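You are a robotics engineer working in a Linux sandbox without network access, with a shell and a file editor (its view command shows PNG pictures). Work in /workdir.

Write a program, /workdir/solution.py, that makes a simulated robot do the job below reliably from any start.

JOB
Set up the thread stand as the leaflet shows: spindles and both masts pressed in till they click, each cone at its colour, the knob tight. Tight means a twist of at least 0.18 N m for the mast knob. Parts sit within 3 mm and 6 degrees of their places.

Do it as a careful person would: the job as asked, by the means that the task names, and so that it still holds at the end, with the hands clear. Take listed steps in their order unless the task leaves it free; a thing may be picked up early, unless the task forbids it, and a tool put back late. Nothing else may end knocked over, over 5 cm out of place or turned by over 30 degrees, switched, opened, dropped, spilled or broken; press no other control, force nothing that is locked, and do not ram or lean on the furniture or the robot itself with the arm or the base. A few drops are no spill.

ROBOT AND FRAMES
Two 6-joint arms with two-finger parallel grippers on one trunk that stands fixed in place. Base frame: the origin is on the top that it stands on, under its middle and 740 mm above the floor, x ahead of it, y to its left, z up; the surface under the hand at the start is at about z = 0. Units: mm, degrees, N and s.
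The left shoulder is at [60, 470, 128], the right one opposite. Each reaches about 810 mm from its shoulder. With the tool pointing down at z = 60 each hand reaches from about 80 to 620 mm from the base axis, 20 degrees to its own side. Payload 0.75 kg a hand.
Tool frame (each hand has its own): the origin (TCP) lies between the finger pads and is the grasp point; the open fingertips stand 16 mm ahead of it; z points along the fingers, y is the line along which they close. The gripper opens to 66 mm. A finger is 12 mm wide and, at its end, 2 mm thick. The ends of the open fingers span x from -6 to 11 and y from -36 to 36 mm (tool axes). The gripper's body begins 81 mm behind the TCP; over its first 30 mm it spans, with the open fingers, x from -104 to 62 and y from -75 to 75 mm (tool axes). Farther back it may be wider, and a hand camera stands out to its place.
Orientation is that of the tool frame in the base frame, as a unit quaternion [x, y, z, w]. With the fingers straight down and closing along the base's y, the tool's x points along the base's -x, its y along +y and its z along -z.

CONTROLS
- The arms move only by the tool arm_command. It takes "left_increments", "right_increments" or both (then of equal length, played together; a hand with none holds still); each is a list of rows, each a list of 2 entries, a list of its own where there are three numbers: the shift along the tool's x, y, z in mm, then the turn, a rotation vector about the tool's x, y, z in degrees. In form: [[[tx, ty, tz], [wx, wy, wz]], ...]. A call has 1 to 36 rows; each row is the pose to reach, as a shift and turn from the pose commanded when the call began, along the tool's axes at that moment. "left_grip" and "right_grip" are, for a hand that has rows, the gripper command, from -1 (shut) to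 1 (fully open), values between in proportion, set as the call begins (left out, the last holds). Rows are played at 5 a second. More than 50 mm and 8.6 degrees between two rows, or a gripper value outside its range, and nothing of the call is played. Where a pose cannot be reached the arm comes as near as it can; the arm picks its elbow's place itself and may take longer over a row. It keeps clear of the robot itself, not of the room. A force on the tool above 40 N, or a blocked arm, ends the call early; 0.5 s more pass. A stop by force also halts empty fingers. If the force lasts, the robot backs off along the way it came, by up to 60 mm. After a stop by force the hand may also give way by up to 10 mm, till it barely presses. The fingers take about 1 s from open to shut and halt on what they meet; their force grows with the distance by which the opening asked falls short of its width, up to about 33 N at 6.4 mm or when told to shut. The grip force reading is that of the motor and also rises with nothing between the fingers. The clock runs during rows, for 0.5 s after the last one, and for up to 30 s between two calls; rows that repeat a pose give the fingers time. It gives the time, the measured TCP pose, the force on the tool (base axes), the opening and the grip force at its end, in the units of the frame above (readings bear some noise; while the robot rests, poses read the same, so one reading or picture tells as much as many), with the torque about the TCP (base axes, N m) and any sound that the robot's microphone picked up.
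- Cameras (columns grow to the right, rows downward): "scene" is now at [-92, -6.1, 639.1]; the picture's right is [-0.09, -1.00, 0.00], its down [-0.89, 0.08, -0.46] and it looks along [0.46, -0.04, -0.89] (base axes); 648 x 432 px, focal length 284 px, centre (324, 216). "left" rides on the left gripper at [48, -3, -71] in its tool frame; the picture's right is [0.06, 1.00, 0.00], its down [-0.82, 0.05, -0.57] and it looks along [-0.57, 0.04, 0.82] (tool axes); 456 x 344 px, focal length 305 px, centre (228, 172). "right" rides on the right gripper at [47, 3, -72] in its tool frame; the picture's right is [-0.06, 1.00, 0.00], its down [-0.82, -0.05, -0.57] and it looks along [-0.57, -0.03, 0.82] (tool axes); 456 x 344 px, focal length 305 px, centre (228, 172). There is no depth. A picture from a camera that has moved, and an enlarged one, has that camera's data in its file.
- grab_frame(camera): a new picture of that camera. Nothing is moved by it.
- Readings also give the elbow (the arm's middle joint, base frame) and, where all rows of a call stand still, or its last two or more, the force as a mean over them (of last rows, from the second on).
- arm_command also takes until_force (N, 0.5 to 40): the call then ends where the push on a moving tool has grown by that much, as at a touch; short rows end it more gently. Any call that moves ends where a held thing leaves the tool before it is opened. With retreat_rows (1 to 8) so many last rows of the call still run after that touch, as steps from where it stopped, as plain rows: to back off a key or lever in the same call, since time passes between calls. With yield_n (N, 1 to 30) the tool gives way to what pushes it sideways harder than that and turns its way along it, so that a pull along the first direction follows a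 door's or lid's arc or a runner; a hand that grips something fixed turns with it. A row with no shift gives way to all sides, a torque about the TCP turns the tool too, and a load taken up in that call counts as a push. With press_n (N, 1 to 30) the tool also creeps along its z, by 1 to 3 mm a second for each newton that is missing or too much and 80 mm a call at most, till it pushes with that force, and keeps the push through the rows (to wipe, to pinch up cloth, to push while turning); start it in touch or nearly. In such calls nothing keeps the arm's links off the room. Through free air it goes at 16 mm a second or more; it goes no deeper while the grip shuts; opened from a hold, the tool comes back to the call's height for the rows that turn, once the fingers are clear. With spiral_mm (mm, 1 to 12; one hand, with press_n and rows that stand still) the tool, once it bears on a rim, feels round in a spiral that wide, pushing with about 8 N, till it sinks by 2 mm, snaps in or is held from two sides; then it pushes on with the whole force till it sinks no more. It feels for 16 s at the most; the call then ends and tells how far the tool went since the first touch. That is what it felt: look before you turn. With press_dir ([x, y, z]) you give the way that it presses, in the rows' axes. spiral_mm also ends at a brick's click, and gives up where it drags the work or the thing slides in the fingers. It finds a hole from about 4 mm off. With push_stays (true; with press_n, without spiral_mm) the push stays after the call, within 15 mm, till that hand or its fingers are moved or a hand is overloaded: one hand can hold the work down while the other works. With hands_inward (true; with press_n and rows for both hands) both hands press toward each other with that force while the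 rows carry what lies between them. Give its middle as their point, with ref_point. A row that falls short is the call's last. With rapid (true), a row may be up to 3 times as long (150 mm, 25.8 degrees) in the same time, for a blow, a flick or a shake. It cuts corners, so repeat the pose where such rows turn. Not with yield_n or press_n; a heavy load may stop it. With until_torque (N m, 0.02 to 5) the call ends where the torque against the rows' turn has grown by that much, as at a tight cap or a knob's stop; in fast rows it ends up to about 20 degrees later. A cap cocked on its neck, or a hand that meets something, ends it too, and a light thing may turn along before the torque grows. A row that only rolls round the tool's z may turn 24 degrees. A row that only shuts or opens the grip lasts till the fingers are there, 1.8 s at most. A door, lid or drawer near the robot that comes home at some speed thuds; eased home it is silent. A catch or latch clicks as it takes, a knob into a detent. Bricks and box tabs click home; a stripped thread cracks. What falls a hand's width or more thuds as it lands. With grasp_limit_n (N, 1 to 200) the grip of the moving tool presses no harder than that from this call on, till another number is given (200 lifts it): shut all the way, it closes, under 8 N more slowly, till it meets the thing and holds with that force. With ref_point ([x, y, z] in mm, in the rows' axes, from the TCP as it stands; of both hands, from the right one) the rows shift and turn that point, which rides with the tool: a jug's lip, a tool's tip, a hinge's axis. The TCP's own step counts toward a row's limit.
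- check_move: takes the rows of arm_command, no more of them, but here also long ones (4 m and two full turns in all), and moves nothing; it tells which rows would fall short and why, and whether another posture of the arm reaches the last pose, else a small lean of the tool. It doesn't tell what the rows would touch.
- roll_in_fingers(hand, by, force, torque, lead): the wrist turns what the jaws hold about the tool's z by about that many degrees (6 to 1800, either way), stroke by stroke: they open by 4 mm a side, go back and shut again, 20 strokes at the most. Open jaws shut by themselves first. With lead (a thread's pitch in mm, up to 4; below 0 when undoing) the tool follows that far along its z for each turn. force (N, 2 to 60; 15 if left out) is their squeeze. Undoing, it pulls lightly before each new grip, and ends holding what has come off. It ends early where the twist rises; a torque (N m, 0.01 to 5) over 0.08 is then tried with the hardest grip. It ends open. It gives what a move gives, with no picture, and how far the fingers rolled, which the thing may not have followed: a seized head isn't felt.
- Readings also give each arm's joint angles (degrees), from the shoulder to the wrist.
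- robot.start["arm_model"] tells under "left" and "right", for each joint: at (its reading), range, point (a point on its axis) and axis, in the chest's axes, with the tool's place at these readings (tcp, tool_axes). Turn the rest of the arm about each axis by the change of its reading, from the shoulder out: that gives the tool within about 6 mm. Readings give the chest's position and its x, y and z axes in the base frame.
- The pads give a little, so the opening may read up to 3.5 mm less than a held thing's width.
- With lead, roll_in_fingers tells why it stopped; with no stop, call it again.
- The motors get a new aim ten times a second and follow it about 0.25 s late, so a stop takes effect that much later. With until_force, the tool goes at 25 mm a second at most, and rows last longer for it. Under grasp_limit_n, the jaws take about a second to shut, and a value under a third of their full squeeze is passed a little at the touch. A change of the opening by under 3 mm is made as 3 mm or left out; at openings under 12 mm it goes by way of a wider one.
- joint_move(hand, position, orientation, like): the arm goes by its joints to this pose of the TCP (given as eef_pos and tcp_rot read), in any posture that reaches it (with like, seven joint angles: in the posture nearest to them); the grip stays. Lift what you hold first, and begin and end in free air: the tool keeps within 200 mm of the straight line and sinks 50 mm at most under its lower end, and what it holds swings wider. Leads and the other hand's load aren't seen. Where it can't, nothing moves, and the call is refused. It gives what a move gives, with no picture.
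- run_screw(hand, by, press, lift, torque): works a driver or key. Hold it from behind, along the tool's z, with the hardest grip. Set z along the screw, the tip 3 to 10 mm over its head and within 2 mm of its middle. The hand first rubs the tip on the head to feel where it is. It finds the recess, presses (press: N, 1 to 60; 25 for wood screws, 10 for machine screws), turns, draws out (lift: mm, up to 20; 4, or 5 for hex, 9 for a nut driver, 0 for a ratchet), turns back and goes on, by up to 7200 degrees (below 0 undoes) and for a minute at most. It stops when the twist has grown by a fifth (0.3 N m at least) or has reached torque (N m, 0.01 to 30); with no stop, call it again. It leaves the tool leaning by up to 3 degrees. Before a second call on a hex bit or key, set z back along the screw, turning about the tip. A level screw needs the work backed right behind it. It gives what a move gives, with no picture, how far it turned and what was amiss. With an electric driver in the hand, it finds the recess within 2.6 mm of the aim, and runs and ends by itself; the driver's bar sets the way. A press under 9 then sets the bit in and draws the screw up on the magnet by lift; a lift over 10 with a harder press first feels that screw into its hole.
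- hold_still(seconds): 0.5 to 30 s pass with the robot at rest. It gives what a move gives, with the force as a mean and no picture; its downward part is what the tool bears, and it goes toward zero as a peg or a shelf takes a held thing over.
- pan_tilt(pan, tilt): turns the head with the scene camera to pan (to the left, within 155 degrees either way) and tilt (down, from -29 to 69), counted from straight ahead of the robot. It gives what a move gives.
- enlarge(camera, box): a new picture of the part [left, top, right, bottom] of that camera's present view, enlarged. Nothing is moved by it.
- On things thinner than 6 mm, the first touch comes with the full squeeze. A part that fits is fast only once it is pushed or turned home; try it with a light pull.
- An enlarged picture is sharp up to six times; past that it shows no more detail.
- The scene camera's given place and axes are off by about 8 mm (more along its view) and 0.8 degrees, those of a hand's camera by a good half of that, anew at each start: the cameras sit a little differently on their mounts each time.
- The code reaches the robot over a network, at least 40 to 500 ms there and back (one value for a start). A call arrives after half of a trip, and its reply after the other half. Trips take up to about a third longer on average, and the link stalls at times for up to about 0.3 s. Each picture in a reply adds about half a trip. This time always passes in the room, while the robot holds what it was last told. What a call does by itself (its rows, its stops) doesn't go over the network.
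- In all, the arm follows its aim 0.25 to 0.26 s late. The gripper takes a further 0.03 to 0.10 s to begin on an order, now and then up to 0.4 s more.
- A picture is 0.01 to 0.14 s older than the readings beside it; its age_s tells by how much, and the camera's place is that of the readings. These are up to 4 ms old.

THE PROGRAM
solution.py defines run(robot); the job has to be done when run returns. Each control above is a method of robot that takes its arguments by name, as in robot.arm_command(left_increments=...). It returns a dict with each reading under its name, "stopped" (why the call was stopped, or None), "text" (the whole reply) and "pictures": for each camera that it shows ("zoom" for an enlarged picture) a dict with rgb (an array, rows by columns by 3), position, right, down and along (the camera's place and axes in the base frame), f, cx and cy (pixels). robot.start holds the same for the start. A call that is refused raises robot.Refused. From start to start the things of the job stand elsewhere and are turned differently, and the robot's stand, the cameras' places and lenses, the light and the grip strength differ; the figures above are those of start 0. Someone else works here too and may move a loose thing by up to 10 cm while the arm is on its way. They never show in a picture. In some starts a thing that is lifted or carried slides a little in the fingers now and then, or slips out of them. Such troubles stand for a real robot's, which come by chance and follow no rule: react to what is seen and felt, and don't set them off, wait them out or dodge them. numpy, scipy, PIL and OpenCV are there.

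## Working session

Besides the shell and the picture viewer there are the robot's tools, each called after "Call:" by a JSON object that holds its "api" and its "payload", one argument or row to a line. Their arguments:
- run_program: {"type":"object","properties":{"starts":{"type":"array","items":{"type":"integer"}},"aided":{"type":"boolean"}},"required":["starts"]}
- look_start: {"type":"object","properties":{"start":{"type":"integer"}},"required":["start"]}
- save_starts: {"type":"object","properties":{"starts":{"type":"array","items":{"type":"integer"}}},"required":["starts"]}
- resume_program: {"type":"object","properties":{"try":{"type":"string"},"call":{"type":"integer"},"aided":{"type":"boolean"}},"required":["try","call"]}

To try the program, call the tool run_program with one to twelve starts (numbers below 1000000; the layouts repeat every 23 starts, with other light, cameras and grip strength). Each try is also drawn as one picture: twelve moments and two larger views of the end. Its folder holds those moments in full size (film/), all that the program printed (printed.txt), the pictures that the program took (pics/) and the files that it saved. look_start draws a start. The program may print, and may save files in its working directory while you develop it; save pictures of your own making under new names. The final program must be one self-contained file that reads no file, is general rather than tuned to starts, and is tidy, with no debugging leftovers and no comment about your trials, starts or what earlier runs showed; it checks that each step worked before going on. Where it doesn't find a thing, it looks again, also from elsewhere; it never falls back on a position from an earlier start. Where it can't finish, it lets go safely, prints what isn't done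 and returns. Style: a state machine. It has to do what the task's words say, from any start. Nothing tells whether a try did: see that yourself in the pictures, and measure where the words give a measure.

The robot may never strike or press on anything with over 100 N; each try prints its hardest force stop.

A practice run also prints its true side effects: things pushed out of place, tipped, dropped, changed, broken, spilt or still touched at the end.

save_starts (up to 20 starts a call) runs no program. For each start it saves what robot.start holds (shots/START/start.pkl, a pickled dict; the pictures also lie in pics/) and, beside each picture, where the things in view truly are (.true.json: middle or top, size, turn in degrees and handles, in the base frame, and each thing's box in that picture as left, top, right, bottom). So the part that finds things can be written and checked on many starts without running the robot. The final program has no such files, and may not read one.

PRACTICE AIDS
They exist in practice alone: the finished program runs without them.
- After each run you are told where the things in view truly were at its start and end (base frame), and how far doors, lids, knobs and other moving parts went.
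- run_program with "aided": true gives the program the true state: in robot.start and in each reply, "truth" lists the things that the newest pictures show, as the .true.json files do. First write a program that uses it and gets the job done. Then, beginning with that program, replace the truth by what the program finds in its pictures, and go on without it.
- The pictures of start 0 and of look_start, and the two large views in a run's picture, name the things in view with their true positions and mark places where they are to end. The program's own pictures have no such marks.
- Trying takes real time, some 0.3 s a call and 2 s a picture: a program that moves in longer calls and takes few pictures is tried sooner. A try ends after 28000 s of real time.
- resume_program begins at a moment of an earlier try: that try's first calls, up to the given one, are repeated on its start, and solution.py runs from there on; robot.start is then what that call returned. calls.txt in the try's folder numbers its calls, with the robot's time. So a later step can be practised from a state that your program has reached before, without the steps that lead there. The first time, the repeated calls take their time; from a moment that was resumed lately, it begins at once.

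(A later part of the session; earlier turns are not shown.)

```bash
cd /workdir && cat src/e_arm.py src/f_world.py
```

```text
# ---------------------------------------------------------------- the robot

class Rig:
    """The robot with its latest readings and its calibration."""

    def __init__(self, robot):
        self.robot, self.reading, self.clicks = robot, robot.start, 0
        self.calibration = Calibration(robot.start)
        self.arms = {hand: Arm(self, hand) for hand in HANDS}

    def call(self, control, **arguments):
        try:
            reply = getattr(self.robot, control)(**arguments)
        except self.robot.Refused as refusal:
            raise Setback(f"{control} was refused: {refusal}")
        if "left_eef_pos" in reply:
            self.reading = reply
        self.clicks += "snap" in str(reply.get("heard"))
        self.calls = getattr(self, "calls", 0) + 1  #DEV
        more = [l for l in reply["text"].split("\n") if not l.startswith(("left_", "right_", "chest", "head", "time", "left joints", "right joints", "stops so far"))]  #DEV
        if more and control not in ("grab_frame", "enlarge"): log("      #%d" % self.calls, control, more)  #DEV
        return reply

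    def view(self, picture, camera):
        view = View(picture, camera)
        view.pose = self.calibration.camera(camera, view.reported)
        view.number = self.calls  #DEV
        return view

    def overview(self):
        """A sharp picture of the whole table, put together from six enlarged ones."""
        tiles = [[self.call("enlarge", camera="scene", box=[left, top, left + 216, top + 144])["pictures"]["zoom"]
                  for left in (0, 216, 432)] for top in (60, 204)]
        rgb = np.vstack([np.hstack([tile["rgb"] for tile in row]) for row in tiles])
        return self.view({**tiles[0][0], "rgb": rgb}, "scene")


class Arm:
    """Moves a hand to true poses, allowing for its joints' offsets, sag and friction."""

    STIFFNESS = np.array([200, 350, 350, 100, 150, 50]) * 1000.0    # of the joints, N mm per radian
    STICK = np.array([0.04, 0.12, 0.12, 0.15, 0.12, 0.15]) * DEG    # a joint is not reversed for less
    TOUCH = 5.5                                                     # a greater force is no noise

    def __init__(self, rig, hand):
        self.rig, self.hand, self.joints = rig, hand, (None, None)
        self.resync(0)

    def read(self, what):
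        return self.rig.reading[f"{self.hand}_{what}"]

    def read_joints(self):
        """The joint angles that agree best with both the joints' readings and the tool's."""
        if self.joints[0] is not self.rig.reading:
            q = np.delete(self.read("joint angles"), 2) * DEG * ((-1, 1, 1, -1, 1, -1) if self.hand == "left" else 1)
            weights = 1 / np.repeat([0.08, 0.06 * DEG], 3)
            J = jacobian(self.hand, q) * weights[:, None]
            misfit = difference(read_pose(self.rig.reading, self.hand), forward(self.hand, q)) * weights
            self.joints = self.rig.reading, q + np.linalg.solve(J.T @ J + np.eye(6) / (0.03 * DEG) ** 2, J.T @ misfit)
        return self.joints[1]

    def pose(self):
        return forward(self.hand, self.read_joints() + self.rig.calibration.offsets(self.hand))

    def opening(self):
        return self.read("gripper_width")

    def force(self):
        return np.array(self.read("wrist_force"))

    def touches(self):
        return norm(self.force()) > self.TOUCH

    def look(self):
        view = self.rig.view(self.rig.call("grab_frame", camera=self.hand)["pictures"][self.hand], self.hand)
        for side in (-1, 1):
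            view.hide(apply(self.pose(), finger_points(self.opening(), side, back=-60)), margin=1.0)
        return view

    def trailing(self):
        """For each joint, how far (-1 to 1) the aim has gone into the friction's dead band."""
        q = self.read_joints()
        sag, band = joint_friction(self.hand, q)
        return np.clip((self.aim - q - sag) / band, -1, 1)

    def aims(self, poses):
        """The joint aims that make the hand pass through these poses, and the last trailing."""
        q, trailing, aims = self.read_joints(), self.trailing(), []
        for T in poses:
            wanted = inverse(self.hand, T)
            if wanted is None:
                raise Setback("a pose is out of reach")
            wanted = wanted - self.rig.calibration.offsets(self.hand)
            way = np.sign(wanted - q)
            moves = np.abs(wanted - q) > self.STICK * (1 - trailing * way) / 2
            q, trailing = np.where(moves, wanted, q), np.where(moves, way, trailing)
            sag, band = joint_friction(self.hand, q)
            aims.append(q + sag + band * trailing)
        return aims, trailing

    def lead(self, force):
        """How far the aim has to lead the joints for the hand to push with this force."""
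        return force @ jacobian(self.hand, self.read_joints())[:3] / self.STIFFNESS

    def command(self, aims, opening=None, **options):
        """Plays joint aims in one call; tells why it was stopped, if it was."""
        to_start = inv(forward(self.hand, self.aim))
        rows = [twist(to_start @ forward(self.hand, aim)) for aim in aims]
        options[self.hand + "_increments"] = [[r[:3].tolist(), (r[3:] / DEG).tolist()] for r in rows]
        if opening is not None:
            options[self.hand + "_grip"] = float(np.clip(opening / 33 - 1, -1, 1))
        stopped = self.rig.call("arm_command", **options)["stopped"]
        TRACE.append((self.hand, self.aim, np.array(aims), self.read_joints(), self.read("wrist_force") + self.read("moment"), stopped, self.opening(), self.rig.calls))  #DEV
        self.aim = self.read_joints() if stopped else aims[-1]
        return stopped

    def play(self, aims, opening=None):
        """Plays any number of joint aims, with more between them where a step is too long for a row."""
        rows = [self.aim]
        for aim in aims:
            step = twist(inv(forward(self.hand, rows[-1])) @ forward(self.hand, aim))
            n = int(max(norm(step[:3]) / 46, norm(step[3:]) / (8 * DEG))) + 1
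            rows += list(np.linspace(rows[-1], aim, n + 1)[1:])
        for some in np.array_split(rows[1:] + rows[-1:], (len(rows) + 35) // 36):
            stopped = self.command(some, opening)
            if stopped:
                raise Setback(f"the {self.hand} arm was stopped: {stopped}")

    def resync(self, trailing):
        q = self.read_joints()
        sag, band = joint_friction(self.hand, q)
        self.aim = q + sag + band * trailing

    def glide(self, *route, step=15.0, opening=None):
        """Goes through the poses of a route in straight lines."""
        self.follow([T for A, B in zip((self.pose(), *route), route) for T in straight(A, B, step)], opening)
        if step < 15: log("      glide", self.pose()[:3, 3] - route[-1][:3, 3], (rotvec(self.pose() @ inv(route[-1])) / DEG).round(1), "z %.1f" % route[-1][2, 3], self.read("wrist_force"))  #DEV

    def swing(self, T, opening=None):
        """Goes to T with every joint turning evenly."""
        joints = np.linspace(inverse(self.hand, self.pose()), inverse(self.hand, T), int(effort(self.pose(), T) / 30) + 2)
        self.follow([forward(self.hand, q) for q in joints[1:]], opening)

    def follow(self, poses, opening=None):
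        before = self.read_joints()
        aims, trailing = self.aims(poses)
        self.play(aims, opening)
        if not self.touches():
            went_along = (self.read_joints() - before) * trailing > 0.05 * DEG
            self.resync(np.where(went_along, trailing, self.trailing()))

    def ease(self, T, hops, back=UP):
        """Comes to T from one side in hops, each of which corrects the error of the one before."""
        for hop in hops:
            self.glide(shifted(T, back * hop), step=6)

    def settle(self, T, within=1.2):
        """Corrects what is left of the error at T, unless the hand touches something."""
        for _ in range(3):
            if norm(difference(self.pose(), T)[:3] * (1, 1, 0.7)) > within and not self.touches():
                self.glide(T, step=6)

    def relax(self):
        """Takes the push off the hand where it stands."""
        q = self.read_joints()
        self.play(np.linspace(self.aim, q + joint_friction(self.hand, q)[0], 4)[1:])

    def set_opening(self, opening):
        self.play([self.aim] * 3, opening)
        log("      opening", opening, self.opening(), self.read("gripper_force"))  #DEV
        return self.opening()

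    def press(self, forces=(12, 18, 23, 27, 31, 34, 36, 38, 39)):
        """Pushes down harder and harder until there is a click; tells whether there was."""
        clicks, start = self.rig.clicks, self.pose()
        for force in forces:
            strayed = (self.pose() - start)[:3, 3]
            wanted = (self.force() - UP * force) * (0.4, 0.4, 1) - strayed * (1, 1, 0)
            aims = np.linspace(self.aim, self.aim + self.lead(wanted), 5)[[1, 2, 3, 4, 4, 4]]
            stopped = self.command(aims)
            log("      press", force, self.pose()[:3, 3] - start[:3, 3], "F", self.read("wrist_force"))  #DEV
            if stopped or self.rig.clicks > clicks or norm(self.pose()[:3, 3] - start[:3, 3]) > 14:
                break
        self.relax()
        return self.rig.clicks > clicks

    def haul(self, poses, force):
        """Passes through poses against about this force, leaning in by as much more as the hand lags.

        It ends early when what it holds begins to work out of the fingers.
        """
        aims, lean, opening = self.aims(poses)[0], self.lead(force), self.opening()
        for i in range(0, len(poses), 3):
            if self.opening() < opening - 0.5:
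                break
            self.play([aim + lean for aim in aims[i:i + 3]])
            lean += 0.7 * (inverse(self.hand, poses[i:i + 3][-1]) - inverse(self.hand, self.pose()))
            log("      haul", self.pose()[:3, 3] - poses[i:i + 3][-1][:3, 3], lean / DEG, self.read("wrist_force"), self.opening())  #DEV
        self.relax()

    def roll(self, to, step, **options):
        """Turns the last joint alone; tells why it was stopped, if it was."""
        end = np.r_[self.aim[:5], to]
        stopped = self.command(np.linspace(self.aim, end, int(abs(to - self.aim[5]) / step) + 2)[1:], **options)
        self.aim = np.r_[end[:5], self.aim[5]]
        log("      roll", (self.read_joints()[5] / DEG).round(1), "lag %.1f" % ((self.aim[5] - self.read_joints()[5]) / DEG), self.pose()[:3, 3], "F", self.read("wrist_force"), "M", self.read("moment"), self.opening())  #DEV
        return stopped

    def wring(self, torque):
        """Turns the last joint on by degrees until it twists this hard; tells the most that it did."""
        twists = [0.0]
        while len(twists) < 14 and twists[-1] < torque:
            self.roll(self.aim[5] + DEG, DEG)
            twists.append(self.read("moment")[2])
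        self.relax()
        return max(twists)


# ---------------------------------------------------------------- what is where

# The robot's own fixed parts: the camera's pole and the two shoulders.
ROBOT = Kind("robot", None, (rod(55, 0, 15), rod(42, 0, 700, x=-5), *[
    solid for x, y, _ in SHOULDER.values()
    for solid in (rod(108, 0, 22, x, y), rod(72, 0, 85, x, y), rod(55, 0, 170, x, y))]))

CELL = 3.0
GRID = np.stack(np.meshgrid(np.arange(-60, 780, CELL), np.arange(-630, 690, CELL), indexing="ij"), -1)


def level(z):
    """The grid of cells over the table, at height z."""
    return np.dstack([GRID, np.full(GRID.shape[:2], float(z))])


def cells(points):
    index = np.clip(np.round((points[..., :2] - GRID[0, 0]) / CELL), 0, np.array(GRID.shape[:2]) - 1).astype(int)
    return index[..., 0], index[..., 1]


def outside(solid, points):
    """How far points lie outside a solid, seen from above."""
    x, y, half_x, half_y, radius = solid[:5]
    return norm(np.maximum(np.abs(points[..., :2] - (x, y)) - (half_x, half_y), 0)) - radius


@dataclass(eq=False)
class Thing:
    kind: Kind
    pose: np.ndarray
    colour: str = None
    slot: tuple = None      # its place in the rack
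    seat: float = None      # where along the base it has been fitted
    home: bool = False      # whether it has been pressed home or tightened there
    presses: int = 0        # how often it has stood the hardest push there

    def __str__(self):
        return f"{self.colour} cone" if self.kind is CONE else self.kind.name

    def same(self, other):
        return self is other or (other is not None and self.slot is not None and self.slot == other.slot)

    def share(self, view, colour):
        """How much of the thing's body has this colour in a view; NaN if it is out of view."""
        x, y, half_x, half_y, radius, bottom, top = self.kind.patch
        inner = skin((x, y, 0.6 * half_x, 0.6 * half_y, 0.6 * radius, bottom, top), 6.0)
        seen, hit = view.shows(colour, apply(self.pose, inner))
        return hit.sum() / seen.sum() if seen.mean() > 0.3 else np.nan

    def is_gone(self, view):
        return self.kind.patch is not None and self.share(view, "table") > 0.6

    def hide_in(self, view):
        for solid in self.kind.solids:
            points = apply(self.pose, skin(solid))
            view.hide(points, points[:, 2].max() - 2)


def candidates(view, kind, colour, count, taken):
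    """The likeliest poses of a thing of this colour standing on the table, with their scores."""
    heights = np.linspace(*kind.patch[-2:], 3)
    body = np.mean([view.shows(colour, level(z))[1] for z in heights], 0).astype("f4")
    table = np.max([view.shows("table", level(z))[1] for z in (0, *heights[1:])], 0).astype("f4")
    body[taken] = 0
    half = int((norm(np.array(kind.patch[2:4])) + kind.patch[4] + 25) / CELL)
    around = np.dstack(np.mgrid[-half:half + 1, -half:half + 1]) * CELL
    yaws = [0.0] if kind.patch[4] else np.arange(0, 180, 4) * DEG
    scores = []
    for yaw in yaws:
        away = outside(kind.patch, around @ rot_z(yaw)[:2, :2])
        within, halo = (away <= 0).astype("f4"), ((away > 8) & (away < 20)).astype("f4")
        share = [cv2.filter2D(image, -1, kernel / kernel.sum(), borderType=cv2.BORDER_CONSTANT)
                 for image, kernel in ((body, within), (table, halo))]
        scores.append(share[0] * share[1])
    score, yaw, found = np.max(scores, 0), np.take(yaws, np.argmax(scores, 0)), []
    for _ in range(count):
        best = np.unravel_index(score.argmax(), score.shape)
        found.append((flat(*GRID[best], yaw[best]), score[best]))
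        score[footprint(found[-1][0], [kind.patch], 25)] = 0
    return found


def footprint(T, solids, margin):
    """The cells that these solids cover at pose T."""
    mask = np.zeros(GRID.shape[:2], "u1")
    for solid in solids:
        cv2.fillConvexPoly(mask, cv2.convexHull(np.c_[cells(apply(T, skin(solid)))[::-1]].astype("i4")), 1)
    return distance_to(mask) <= margin


def distance_to(mask):
    return cv2.distanceTransform((mask == 0).astype("u1"), cv2.DIST_L2, 5) * CELL


def fit_standing(view, kind, guess, shift=6.0, slack=0.0):
    """Fits a thing that stands on the table; slack allows for an uncalibrated camera."""
    yaws = (0, 22, 45, 67) if kind is EXTENSION else (0,)
    loose = spread(shift, 12 * slack, DEG * slack, 0.2 if kind is EXTENSION else 0.05 * bool(kind.sides))
    return max((Fit([view], kind.shape, guess @ flat(0, 0, yaw * DEG), loose) for yaw in yaws),
               key=lambda fit: fit.quality)


def tags_shown(view, base):
    """How much of the four colour tags shows where they belong on a base at this pose."""
    spots = np.array([(x, TAG_Y + y, PLATE_TOP) for x in range(-15, 16, 5) for y in range(-12, 13, 3)])
    return sum(view.shows(colour, apply(base, spots + (seat, 0, 0)))[1].mean() for colour, seat in SEATS.items())


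class World:
    """The things on the table as last seen, the parts fitted so far, and where there is room."""

    WANTED = [(BAR, "black", 1), *[(CONE, colour, 1) for colour in SEATS],
              (HOLDER, "black", 4), (KNOB, "red", 1), (EXTENSION, "black", 1)]

    def __init__(self):
        self.base = self.rack = self.carried = None
        self.loose, self.fitted, self.slots = [], [], None
        self.bare = self.wall_distance = None
        self.shunned = []   # tool poses at which something went wrong

    def racked(self):
        return [Thing(kind, self.rack.pose @ pose((x, 0, z)), slot=(kind, x, z)) for kind, x, z in self.slots]

    def things(self):
        return [self.base, self.rack, *self.racked(), *self.loose, *self.fitted]

    def obstacles(self, without=None):
        return Obstacles([t for t in self.things() if not t.same(without)], self.wall_distance, self.shunned)

    def take(self, thing):
        self.slots = [slot for slot in self.slots if slot != thing.slot]
        self.loose = [t for t in self.loose if t is not thing]
        self.bare |= footprint(thing.pose, thing.kind.solids, 10) & (thing.slot is None)
        self.carried = thing

    def put(self, thing):
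        self.carried = None
        if thing.slot:
            self.slots.append(thing.slot)
        else:
            (self.loose if thing.seat is None else self.fitted).append(thing)

    def move_base(self, T):
        for thing in self.fitted:
            thing.pose = T @ inv(self.base.pose) @ thing.pose
        self.base.pose = T

    def survey(self, view):
        """Finds everything in a picture of the whole table."""
        self.find_base(view)
        self.find_rack(view)
        self.bare = view.shows("table", level(0))[1]
        if self.wall_distance is None:
            self.find_walls(view)
        self.find_loose(view)

    def find_base(self, view):
        if self.base:
            for thing in self.fitted:
                thing.hide_in(view)
            fit = Fit([view], base_shape, self.base.pose, spread(5, yaw=0.03))
            view.cover[:] = -np.inf
            if fit.quality > 0.6:
                if norm(fit.pose - self.base.pose)[:2].max() > 3:
                    self.move_base(fit.pose)
                return
        guess, score = candidates(view, BASE, "white", 1, self.taken([]))[0]
        guess = max(guess, guess @ flat(0, 2 * BASE.patch[1], np.pi), key=lambda T: tags_shown(view, T))
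        fit = fit_standing(view, BASE, guess, slack=not self.base)
        log("base", score, fit.quality, fit.pose[:3, 3], tags_shown(view, guess), tags_shown(view, guess @ flat(0, -7, np.pi)))  #DEV
        if score < 0.3 or fit.quality < 0.4:
            raise Setback("the base was not found")
        self.base = self.base or Thing(BASE, np.eye(4), "white")
        self.move_base(flat(*view.on_plane(view.project(apply(fit.pose, UP * 20)), 20)[:2], yaw_of(fit.pose)))

    def find_rack(self, view):
        guess, score = candidates(view, RACK, "wood", 1, self.taken([self.base]))[0]
        if score < 0.4:
            if self.rack is None:
                raise Setback("the rack was not found")
            return
        ways = [fit_standing(view, RACK, guess).pose @ flat(0, 0, yaw) for yaw in (0, np.pi)]
        if self.rack is None:
            self.slots = list(RACK_SLOTS)
            _, x, z = RACK_SLOTS[-1]
            merits = [search(view, mast_shape, T @ pose((x, 0, z)), (8, 8, 0, 0, 0, 0), step=1.5)[0][1] for T in ways]
            log("rack ways", merits)  #DEV
        else:
            merits = [T[:3, 0] @ self.rack.pose[:3, 0] for T in ways]
        self.rack = Thing(RACK, ways[np.argmax(merits)], "wood")

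    def find_walls(self, view):
        """A wall runs along the table's left edge; what is pale and large beyond the parts is the leaflet."""
        pale = view.shows("white", level(0))[1] & (GRID[..., 0] > 380) & (GRID[..., 1] > -250)
        pale &= ~footprint(self.base.pose, BASE.solids, 35)
        pale = distance_to(distance_to(~pale) > 18) <= 18
        pale = distance_to(distance_to(pale) > 70) > 70
        left_edge = np.nonzero(self.bare[(GRID[:, 0, 0] > 100) & (GRID[:, 0, 0] < 600)].sum(0) > 15)[0].max()
        pale[:, left_edge:] = True
        self.wall_distance = distance_to(np.maximum.accumulate(pale, 0))

    def taken(self, things):
        return np.any([footprint(t.pose, t.kind.solids, 5) for t in (Thing(ROBOT, np.eye(4)), *things)], 0)

    def find_loose(self, view):
        """Brings the loose parts up to date; one that is not seen stays unless its place is bare."""
        found, taken = [], self.taken([self.base, self.rack])
        for kind, colour, count in self.WANTED:
            count -= sum(t.kind is kind and t.colour == colour for t in (*self.fitted, self.carried) if t)
            seen = []
            for guess, score in candidates(view, kind, colour, count + 1, taken) if count else ():
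                fit = fit_standing(view, kind, guess)
                if score > (0.62 if colour == "black" else 0.3) and fit.quality > 0.45:
                    seen.append((score * fit.quality, Thing(kind, fit.pose, colour)))
            log("   seen", kind.name, colour, [(round(float(s), 2), t.pose[:2, 3].round().tolist()) for s, t in seen])  #DEV
            seen = [thing for _, thing in sorted(seen, key=lambda s: -s[0])]
            seen += [t for t in self.loose if t.kind is kind and t.colour == colour and not t.is_gone(view)
                     and all(gap(t.pose, other.pose) > 35 for other in seen)]
            found += seen[:count]
            taken |= self.taken(seen[:count])
        self.loose = found


class Obstacles:
    """Tells how far points are from the robot's fixed parts, the walls and some things."""

    LEAN = 0.4      # the leaflet leans back, which leaves more room higher up

    def __init__(self, things, wall_distance, shunned=()):
        self.wall_distance, self.shunned = wall_distance, shunned
        solids = [(t.pose @ pose((x, y, (bottom + top) / 2)), (half_x, half_y, (top - bottom) / 2), radius)
                  for t in (Thing(ROBOT, np.eye(4)), *things)
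                  for x, y, half_x, half_y, radius, bottom, top in t.kind.solids]
        self.frames, self.half, self.radius = (np.array(column, "f4") for column in zip(*solids))
        self.extent = (np.abs(self.frames[:, :3, :3]) @ self.half[..., None])[..., 0] + self.radius[:, None]

    def dislike(self, T):
        return sum(2.0 for S in self.shunned if gap(S, T) < 60 and effort(pose(R=S[:3, :3]), pose(R=T[:3, :3])) < 100)

    def clearance(self, points, enough=50.0):
        low, high = points.min(0), points.max(0)
        near = (np.abs(self.frames[:, :3, 3] - (low + high) / 2) < self.extent + (high - low) / 2 + enough).all(1)
        frames, half = self.frames[near], self.half[near, None]
        d = np.maximum(np.abs((points.astype("f4") - frames[:, None, :3, 3]) @ frames[:, :3, :3]) - half, 0)
        side = np.hypot(d[..., 0], d[..., 1]) - self.radius[near, None]
        solids = np.where(d[..., 2] > 0, np.hypot(np.maximum(side, 0), d[..., 2]), side).min(initial=enough)
        return min(solids, self.wall_distance[cells(points - points[:, 2:] * (self.LEAN, 0, 0))].min() - 3)
```

```bash
cd /workdir && cat src/g_plan.py
```

```text
# ---------------------------------------------------------------- planning hand moves

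ELBOW_ROOM = 85.0                   # the upper arm's corner keeps this far from a wall
SHOULDER_ROOM = 116.0               # the controller keeps the hand this far from its shoulder
PARK = {"left": tool_down((330, 440, 300), -10 * DEG), "right": tool_down((300, -450, 290), 10 * DEG)}
CRUISE = 135.0                      # long ways are taken at a height that clears any loose part
HEADINGS = np.arange(24) * 15 * DEG
TILTS = np.array([0, 10, 20, -15, 30, -30, 40, -40, 50]) * DEG


def clearance(hand, T, opening, obstacles, load=None):
    """How near the arm comes to anything with its tool at T; far below zero if it cannot be there."""
    q = inverse(hand, T)
    if joint_margin(q) < 0:
        return -100.0
    corner, elbow, wrist, _ = links(hand, q)
    if obstacles.wall_distance[cells(corner)] < ELBOW_ROOM:
        return -100.0
    points = apply(T, hand_points(round(opening)))
    if load is not None:
        points = np.vstack([points, apply(T, load)])
    forearm = obstacles.clearance(np.linspace(elbow, wrist, 10), 90) - 38
    rail = apply(T, skin(RAIL))
    shoulder = (norm(rail[:, :2] - SHOULDER[hand][:2]) + np.maximum(rail[:, 2] - 200, 0)).min() - SHOULDER_ROOM
    return min(obstacles.clearance(points), forearm, shoulder, 3 * points[:, 2].min() + 4)


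def strain(hand, T):
    """A cost for joints near the ends of their ranges."""
    room = joint_room(inverse(hand, T)) / DEG
    return float(np.sum(np.maximum(1 - room / (20, 10, 30, 40, 20, 50, 12), 0) ** 2 * (1, 1, 3, 1, 1, 1, 2)))


def find_route(hand, A, B, opening, obstacles, load=None, margin=16.0):
    """Poses to pass through from A to B that keep clear of everything; a load stays upright."""
    ends = [(T, clearance(hand, T, opening, obstacles, load)) for T in (A, B)]

    def needed(T):
        return min(margin, *[start - 1.5 + 0.15 * norm(T[:3, 3] - end[:3, 3]) for end, start in ends])

    def passable(P, Q):
        poses = between(P, Q, np.linspace(0, 1, int(effort(P, Q) / 16) + 2))
        joints = [inverse(hand, T) for T in poses]
        if any(q is None for q in joints) or np.abs(np.diff(joints, axis=0)).max() > 25 * DEG:
            return False
        order = np.argsort(np.arange(len(poses)) * 0.618 % 1)[::-1]
        return all(clearance(hand, poses[i], opening, obstacles, load) >= needed(poses[i]) for i in order)

    def ways_up(T):
        ways = [shifted(T, UP * rise) for rise in (20, 45, 80, 130, 190)]
        return [T] + list(itertools.takewhile(lambda P: passable(T, P), ways))

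    def cost(ends):
        lowest = [apply(T, [TIPS] if load is None else load)[:, 2].min() for T in ends]
        return length([A, *ends, B]) + min(gap(A, B), 300) / 100 * np.maximum(CRUISE - np.array(lowest), 0).sum()

    starts, goals = ways_up(A), ways_up(B)
    for P, Q in sorted(itertools.product(starts, goals), key=cost):
        if passable(P, Q):
            return [P] * (P is not A) + [Q] + [B] * (Q is not B)
    random = np.random.default_rng(0)
    trees = [[[A, P] for P in starts[-2:]], [[B, Q] for Q in goals[-2:]]]
    for attempt in range(400):
        middle = between(A, B, [random.uniform()])[0]
        scatter = min(40 + 2 * attempt, 160)
        R = rot_z(random.uniform(-np.pi, np.pi) * min(0.2 + attempt / 40, 1)) @ middle[:3, :3]
        if load is None and attempt % 2:
            R = tool_down((0, 0, 0), heading_of(pose(R=R)))[:3, :3]
        via = pose([*(middle[:2, 3] + random.normal(0, scatter, 2)), random.uniform(150, 370)], R)
        if clearance(hand, via, opening, obstacles, load) < margin:
            continue
        joined = []
        for tree in trees:
            nearest = sorted(tree, key=lambda way: length(way + [via]))[:4]
            joined.append(next((way for way in nearest if passable(way[-1], via)), None))
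            if joined[-1]:
                tree.append(joined[-1] + [via])
        if all(joined):
            return joined[0][1:] + [via] + joined[1][::-1]
    raise Setback(f"the {hand} hand found no clear way")


def length(poses):
    return sum(effort(P, Q) for P, Q in zip(poses, poses[1:]))


def holding(kind, spin, tilt):
    """The tool's pose in a part's frame when it holds the part."""
    T = tool_down((0, 0, 0), spin, tilt)
    return shifted(T, UP * kind.grip - apply(T, PAD))


def wide_for(kind):
    return min(kind.width + 20, 64)


def backed(T, by):
    """The tool drawn back along its own axis."""
    return T @ pose((0, 0, -by))


def stand_off(kind):
    """How far the hand stays back from a part to look at it."""
    return kind.height - kind.grip + 28


def best_spin(hand, kind, P, tilt, rise, obstacles, extra=None):
    """The best way round to hold a part at P, open, back off and be higher by rise; (cost, spin)."""
    best = (np.inf, None)
    if norm(P[:2, 3] - SHOULDER[hand][:2]) > 605 + 200 * abs(np.sin(tilt)):
        return best
    for spin in np.arange(kind.sides) * 2 * np.pi / kind.sides if kind.sides else HEADINGS:
        T = P @ holding(kind, spin, tilt)
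        poses = [T, backed(T, stand_off(kind)), shifted(T, UP * rise)]
        if min(joint_margin(inverse(hand, S)) for S in poses) < 2 * DEG:
            continue
        cost = max(strain(hand, S) for S in poses) + obstacles.dislike(T) + (extra(T) if extra else 0)
        if cost < best[0]:
            room = min(clearance(hand, S, wide_for(kind), obstacles) for S in poses)
            cost += max(1 - room / 20, 0) ** 2 * 3 if room > 4 else np.inf
            best = min(best, (cost, spin), key=lambda b: b[0])
    return best


@dataclass
class Carry:
    """One hand takes a thing and sets it down at goal: on the stand at seat, in the rack, or on the table."""

    thing: Thing
    goal: np.ndarray
    seat: float
    hand: str
    tilt: float
    cost: float = 0.0
    pick_spin: float = 0.0
    place_spin: float = 0.0
    slot: tuple = None
    tries: int = 0

    def depth(self):
        """How far the part sinks into its place."""
        kind = self.thing.kind
        return RACK.height - self.slot[2] if self.slot else 0 if self.seat is None else kind.entry - kind.seat

    def rise_at_pick(self):
        return 35 if self.thing.slot else 20

    def rise_at_goal(self):
        """How far above its place the part waits for a last look."""
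        return self.depth() + (24 if self.goal[2, 3] < 100 else 14)

    def plan_placing(self, obstacles):
        cost, self.place_spin = best_spin(self.hand, self.thing.kind, self.goal, self.tilt, self.rise_at_goal(), obstacles)
        self.cost += cost
        return cost < np.inf


def plan_carry(thing, goal, seat, obstacles):
    """The best way for one hand to carry a thing to goal; None if there is none."""
    kind, best = thing.kind, None
    for tilt, hand in itertools.product(TILTS[(TILTS >= kind.tilts[0] - 1e-6) & (TILTS <= kind.tilts[1] + 1e-6)], HANDS):
        carry = Carry(thing, goal, seat, hand, tilt, (tilt / (30 * DEG)) ** 2)
        if (best and best.cost < carry.cost) or not carry.plan_placing(obstacles):
            continue
        roll = inverse(hand, goal @ holding(kind, carry.place_spin, tilt))[5]
        cost, carry.pick_spin = best_spin(hand, kind, thing.pose, tilt, carry.rise_at_pick(), obstacles,
                                          lambda T: 0.05 * abs(inverse(hand, T)[5] - roll))
        carry.cost += cost
        if carry.cost < (best.cost if best else np.inf):
            best = carry
    return best


def plan_press(point, obstacles, preferred):
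    """The best hand and tool pose to press straight down on a point with the fingertips."""
    options = []
    for hand, tilt, heading in itertools.product(HANDS, TILTS[:3], HEADINGS):
        T = tool_down((0, 0, 0), heading, tilt)
        T = shifted(T, point - apply(T, TIPS))
        above = shifted(T, UP * 14)
        if joint_margin(inverse(hand, above)) > 2 * DEG and joint_margin(inverse(hand, T)) > 2 * DEG:
            out = T[:2, 3] - SHOULDER[hand][:2]
            askew = abs(wrap(heading - np.arctan2(out[1], out[0])))
            cost = strain(hand, above) + (tilt / (20 * DEG)) ** 2 + 0.2 * askew + (hand != preferred)
            cost += obstacles.dislike(T)
            options.append((cost, hand, T))
    for _, hand, T in sorted(options, key=lambda option: option[0]):
        if clearance(hand, T, 20, obstacles) > 7:
            return hand, T
    raise Setback("no hand can press there")


def plan_inspection(thing, obstacles):
    """Hands and tool poses from which to look at a part, the best first and no two alike."""
    options, chosen = [], []
    for hand, tilt, heading in itertools.product(HANDS, TILTS[:7], HEADINGS[::2]):
        T = backed(thing.pose @ holding(thing.kind, heading, tilt), stand_off(thing.kind))
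        if joint_margin(inverse(hand, T)) > 2 * DEG:
            options.append((strain(hand, T) + (tilt / (20 * DEG)) ** 2, hand, T))
    for _, hand, T in sorted(options, key=lambda option: option[0]):
        if len(chosen) < 2 and all(effort(T, S) > 200 for _, S in chosen) and clearance(hand, T, 66, obstacles) > 12:
            chosen.append((hand, T))
    return chosen


def plan_looks(hand, targets, obstacles, count, margin):
    """Tool poses, as unlike each other as may be, from which the hand's camera sees the targets."""
    random, options = np.random.default_rng(1), []
    for _ in range(400):
        T = tool_down((0, 0, 0), random.uniform(-np.pi, np.pi), random.uniform(-20, 35) * DEG)
        sight = np.array([48, 0, -71]) + np.array([-0.42, 0, 0.91]) * random.uniform(210, 330)
        T = shifted(T, targets[random.integers(len(targets))] - apply(T, sight))
        q = inverse(hand, T)
        if joint_margin(q) > 10 * DEG and abs(q[5]) < 125 * DEG and clearance(hand, T, 66, obstacles) > margin:
            options.append((q, T))
    if not options:
        return []
    joints = np.array([q for q, _ in options]) * (2, 1, 1, 1, 1, 0.5)
    chosen = [norm(joints - joints.mean(0)).argmin()]
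    while len(chosen) < min(count, len(options)):
        chosen.append(np.min([norm(joints - joints[i]) for i in chosen], 0).argmax())
    return [options[i][1] for i in chosen[:1] + sorted(chosen[1:], key=lambda i: joints[i, 5])]


# ---------------------------------------------------------------- planning the job

ORDER = (SPINDLE, HOLDER, CONE, MAST, EXTENSION, BAR, KNOB)


def seats_for(kind):
    return list(SEATS.values()) if kind in ORDER[:3] else [0.0]


def seated(kind, base, seat):
    return base @ pose((seat, 0, kind.seat))


def obstacles_when(world, thing, base):
    """The obstacles there will be when it is this part's turn, with the base at this pose."""
    turn_of = ORDER.index(thing.kind)
    fitted = [Thing(kind, seated(kind, base, seat)) for kind in ORDER[:turn_of] for seat in seats_for(kind)]
    fitted += [Thing(t.kind, seated(t.kind, base, t.seat)) for t in world.fitted if t.kind is thing.kind]
    waiting = [t for t in world.racked() + world.loose if ORDER.index(t.kind) >= turn_of and not t.same(thing)]
    return fitted + [Thing(BASE, base), world.rack], waiting


def can_be_fitted(world, thing, at, base):
    """Whether one hand will be able to take a part from at straight to its place."""
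    stand, waiting = obstacles_when(world, thing, base)
    seat = max(free_seats(world, thing), key=lambda x: norm(apply(base, (x, 0, 0)) - SHOULDER["right"]))
    obstacles = Obstacles(stand + waiting, world.wall_distance)
    carry = plan_carry(Thing(thing.kind, at), seated(thing.kind, base, seat), seat, obstacles)
    return carry is not None and carry.cost < 5


def spots_for(world, thing, keep_out):
    """Poses on the bare table with room for a part all round."""
    blocked = ~(world.bare | footprint(thing.pose, thing.kind.solids, 30))
    blocked = distance_to(distance_to(~blocked) > 5) <= 5
    blocked |= keep_out | (world.wall_distance < 40) | (GRID[..., 0] < 10) | (np.abs(GRID[..., 1]) > 540)
    for other in [Thing(ROBOT, np.eye(4))] + world.things():
        if not other.same(thing):
            blocked |= footprint(other.pose, other.kind.solids, 8)
    room = distance_to(blocked)
    _, _, half_x, half_y, radius = thing.kind.solids[0][:5]
    points = GRID[::5, ::5].reshape(-1, 2)
    spine = np.linspace(-half_x, half_x, 21)[:, None] if thing.kind is BAR else np.zeros((1, 1))
    for yaw in np.arange(0, 180, 15) * DEG if thing.kind.sides else (0.0,):
        spare = room[cells(points[:, None] + spine * rot_z(yaw)[:2, 0])].min(1) - 1.3 * half_y - radius
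        for point, extra in zip(points[spare > 10], spare[spare > 10]):
            yield flat(*point, yaw), extra


def plan_set_aside(world, thing, base, keep_out, only_useful=False):
    """A carry to a spot on the table from which the part can be fitted when its turn comes."""
    seat = SEATS[thing.colour] if thing.kind is CONE else 0.0
    stand = Thing(BASE, base)
    takers = [hand for hand in HANDS if norm(apply(base, (seat, 0, 0))[:2] - SHOULDER[hand][:2]) < 590] or HANDS
    givers = [hand for hand in HANDS if norm(thing.pose[:2, 3] - SHOULDER[hand][:2]) < 660] or HANDS

    def cost(spot):
        T, spare = spot
        reach = {hand: norm(T[:2, 3] - SHOULDER[hand][:2]) for hand in HANDS}
        far = sum(min(max(reach[hand] - 500, 280 - reach[hand], 0) for hand in hands) for hands in (givers, takers))
        return (far / 40 + max(35 - spare, 0) / 12 + gap(T, thing.pose) / 400
                + max(elbow_room(thing.kind) + 15 - distance_from_row(stand.pose, T), 0) / 8)

    obstacles, tried, fallback = world.obstacles(thing), [], None
    for T, _ in sorted(spots_for(world, thing, keep_out), key=cost):
        if len(tried) < 40 and all(gap(T, S) + 100 * abs(wrap(yaw_of(T) - yaw_of(S), np.pi)) > 35 for S in tried):
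            tried.append(T)
            carry = plan_carry(thing, T, None, obstacles)
            if carry and carry.cost < 5:
                if can_be_fitted(world, thing, T, base):
                    return carry
                fallback = fallback or carry
    return None if only_useful else fallback


def plan_putting_down(world, carry):
    """A carry that gets the part in hand back into the rack or onto the table."""
    thing = carry.thing
    slots = [slot for slot in RACK_SLOTS if slot[0] is thing.kind and slot not in world.slots]
    goals = [(world.rack.pose @ pose((x, 0, z)), (kind, x, z)) for kind, x, z in slots]
    if not slots:
        spots = sorted(spots_for(world, thing, False), key=lambda s: gap(s[0], thing.pose) + 8 * max(35 - s[1], 0))
        goals = [(T, None) for T, _ in spots[:400:8]]
    obstacles = world.obstacles()
    for goal, slot in goals:
        down = Carry(thing, goal, None, carry.hand, carry.tilt, slot=slot)
        if down.plan_placing(obstacles):
            return down
    raise Setback(f"there is no room to put the {thing} down")


def distance_from_row(base, T):
    return outside(block(145, 0, 0, 0), apply(inv(base), T[:3, 3]))


def elbow_room(kind):
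    """How far a loose part has to be from the row of seats for the hand to get at it."""
    return {BAR: 100, KNOB: 90, CONE: 85}.get(kind, 75)


# ---------------------------------------------------------------- planning where the base goes

GYRATION = 170.0    # how the base's friction resists turning, against sliding
DETOURS = [(1, 0), (1, -25 * DEG), (1, 25 * DEG), (0.5, 0), (0.6, -50 * DEG), (0.6, 50 * DEG)]


def pulled(base, seat, to, steps):
    """The poses that the base passes through when the seat at one end is pulled straight to a point."""
    poses = [base]
    step = (to - apply(base, (seat, 0, 0))[:2]) / steps
    for _ in range(steps):
        lever = poses[-1][:2, 1] * seat / GYRATION
        slide = np.linalg.solve(np.eye(2) + np.outer(lever, lever), step)
        poses.append(flat(*(poses[-1][:2, 3] + slide), yaw_of(poses[-1]) + lever @ slide / GYRATION))
    return poses


@dataclass
class Pull:
    """A hand grips an end seat of the base, its fingers one behind the other, and slides it."""

    hand: str
    grip: np.ndarray    # the tool's pose in the base's frame
    poses: list         # the base's poses on the way


def plan_pull(base, seat, to, obstacles):
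    way = to - apply(base, (seat, 0, 0))[:2]
    poses = pulled(base, seat, to, int(norm(way) / 12) + 1)
    if min(obstacles.fixed.clearance(apply(B, skin(BASE.solids[0]))) for B in poses[1:]) < obstacles.gap:
        return None
    options = []
    for hand, side, tilt in itertools.product(HANDS, (-1, 1), (0, 15 * DEG)):
        T = tool_down((0, 0, 0), np.arctan2(way[1], way[0]) + side * np.pi / 2 - yaw_of(poses[len(poses) // 2]), tilt)
        grip = shifted(T, (seat, 0, SEAT_TOP - 0.5) - apply(T, PAD))
        tools = [backed(poses[0] @ grip, 45), poses[0] @ grip, poses[-1] @ grip, backed(poses[-1] @ grip, 30)]
        if min(joint_margin(inverse(hand, S)) for S in tools) > 6 * DEG:
            options.append((max(strain(hand, S) for S in tools) + 4 * tilt, hand, grip))
    for _, hand, grip in sorted(options, key=lambda option: option[0]):
        if min(clearance(hand, B @ grip, 66, obstacles.tall) for B in poses[::-2] + poses[:1]) > 8:
            return Pull(hand, grip, poses)
    return None


def workable(base, slack=0.0):
    """Whether the right hand can turn the knob and reach every seat with the base here."""
    reach = norm(apply(base, [(x, 0, 0) for x in (0, -145, 145)])[:, :2] - SHOULDER["right"][:2])
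    return (reach[0] < 444 + slack and reach[1:].max() < 582 + slack and norm(base[:2, 3]) > 195 - slack
            and apply(base, skin(BASE.solids[0], 200.0))[:, 0].min() > 10 - slack)


def plan_pulls(base, goal, obstacles):
    """Pulls at the two ends in turn that bring the base near goal; None if they don't."""
    pulls = []
    for _ in range(6):
        errors = {seat: apply(goal, (seat, 0, 0))[:2] - apply(base, (seat, 0, 0))[:2] for seat in (-145.0, 145.0)}
        if max(map(norm, errors.values())) < 25 and workable(base, 6):
            return pulls
        pull = None
        for seat, (share, veer) in itertools.product(sorted(errors, key=lambda x: -norm(errors[x])), DETOURS):
            way = rot_z(veer)[:2, :2] @ errors[seat]
            way *= share * min(1, 130 / (abs(way @ base[:2, 1]) + 1), 200 / (norm(way) + 1))
            if not pull and norm(way) > (8 if (share, veer) == DETOURS[0] else 35):
                pull = plan_pull(base, seat, apply(base, (seat, 0, 0))[:2] + way, obstacles)
        if not pull:
            return None
        pulls.append(pull)
        base = pull.poses[-1]
    return None


class Move:
    """A plan to bring the base to goal: the pulls, and the loose parts that are in the way."""

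    def __init__(self, world, goal):
        self.goal, self.cost = goal, np.inf
        self.fixed = Obstacles([world.rack], world.wall_distance)
        self.tall = Obstacles([world.rack, *world.racked()], world.wall_distance)
        self.gap = min(14, self.fixed.clearance(apply(world.base.pose, skin(BASE.solids[0]))) - 2)
        self.pulls = plan_pulls(world.base.pose, goal, self)
        if self.pulls is None:
            return
        self.poses = [B for pull in self.pulls for B in pull.poses[1:]]
        self.end = self.poses[-1] if self.poses else world.base.pose
        self.in_the_way = [t for t in world.loose if self.is_hindered_by(t, world)]
        self.cost = (sum(0.4 + length(pull.poses) / 400 for pull in self.pulls) + len(self.in_the_way)
                     + working_cost(self.end[None])[0])

    def is_hindered_by(self, thing, world):
        if not self.pulls:
            return False
        points = apply(thing.pose, skin(thing.kind.solids[0]))
        nearest = [outside(BASE.solids[0], apply(inv(B), points)).min() for B in [world.base.pose] + self.poses]
        if min(nearest[1:]) < min(15, nearest[0] - 2) or distance_from_row(self.end, thing.pose) < elbow_room(thing.kind):
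            return True
        alone = Obstacles([thing], world.wall_distance)
        return thing.kind.height > 50 and any(
            clearance(pull.hand, B @ pull.grip, 66, alone) < 8 for pull in self.pulls for B in pull.poses[::2])

    def swept(self):
        return np.any([footprint(B, BASE.solids[:1], 12) for B in self.poses], 0)


def working_cost(bases):
    """For each pose of the base, a cost for the long reaches and hand-overs that it needs."""
    seats = bases[:, None, :2, 3] + np.array(list(SEATS.values()))[:, None] * bases[:, None, :2, 0]
    left, right = (norm(seats - SHOULDER[hand][:2]) for hand in HANDS)
    near_pole = np.maximum(170 - norm(seats).min(1), 0) / 50
    return np.clip((left - 540) / 110, 0, 1).sum(1) * 0.7 + (np.maximum(right - 530, 0) / 70).sum(1) + near_pole


def plan_move(world):
    """The cheapest Move to a pose where the arms can do the whole job."""
    now = world.base.pose
    goals = np.array([flat(*(SHOULDER["right"][:2] + reach * rot_z(bearing)[:2, 0]), yaw_of(now) + turned)
                      for reach in (440, 425, 410) for bearing in np.arange(40, 82, 2) * DEG
                      for turned in np.arange(-70, 71, 5) * DEG])
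    goals = goals[[workable(goal) for goal in goals]]

    def nearest(thing):
        points = apply(thing.pose, skin(thing.kind.solids[0], 20.0))
        return outside(BASE.solids[0], (points - goals[:, None, :3, 3]) @ goals[:, :3, :3]).min(1)
    ends = np.array([(-145, 0, 0, 1), (145, 0, 0, 1)]).T
    costs = working_cost(goals) + norm(((goals - now) @ ends).transpose(0, 2, 1)).sum(1) / 250
    costs += sum(nearest(thing) < 20 for thing in world.loose)
    costs[(nearest(world.rack) < 20) | (nearest(Thing(ROBOT, np.eye(4))) < 20)] = np.inf
    moves = []
    for i in np.argsort(costs)[:np.isfinite(costs).sum()]:
        move = Move(world, goals[i])
        moves += [move] if move.pulls is not None else []
        if len(moves) == 40:
            break
    if not moves:
        raise Setback("there is no way to slide the base within reach")
    return min(moves, key=lambda move: move.cost)


# ---------------------------------------------------------------- what to do next

def due(world):
    """The kind of part that the leaflet has next; None once all are fitted."""
    return next((kind for kind in ORDER if sum(t.kind is kind for t in world.fitted) < len(seats_for(kind))), None)


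def free_seats(world, thing):
    taken = [t.seat for t in world.fitted if t.kind is thing.kind]
    seats = [SEATS[thing.colour]] if thing.kind is CONE else seats_for(thing.kind)
    return [seat for seat in seats if seat not in taken]


def plan_fitting(world, things):
    """A carry that fits one of these parts, or else one that brings it where the other hand can."""
    base, options = world.base.pose, []
    for thing in things:
        shoulder = SHOULDER["left" if thing.pose[1, 3] > 100 else "right"]
        reach, seat = max((norm((apply(base, (x, 0, 0)) - shoulder)[:2]), x) for x in free_seats(world, thing))
        options.append((-round(reach), thing.slot[1] if thing.slot else gap(thing.pose, base), seat, thing))
    options.sort(key=lambda option: option[:2])
    for limit in (5, np.inf):
        for _, _, seat, thing in options:
            obstacles = world.obstacles(thing)
            carry = plan_carry(thing, seated(thing.kind, base, seat), seat, obstacles)
            if not (carry and carry.cost < limit) and thing.kind.patch:
                carry = plan_set_aside(world, thing, base, False, only_useful=limit < np.inf)
            if carry and carry.cost < limit:
                return carry
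    raise Setback(f"no hand can get the {things[0]} to its place")
```

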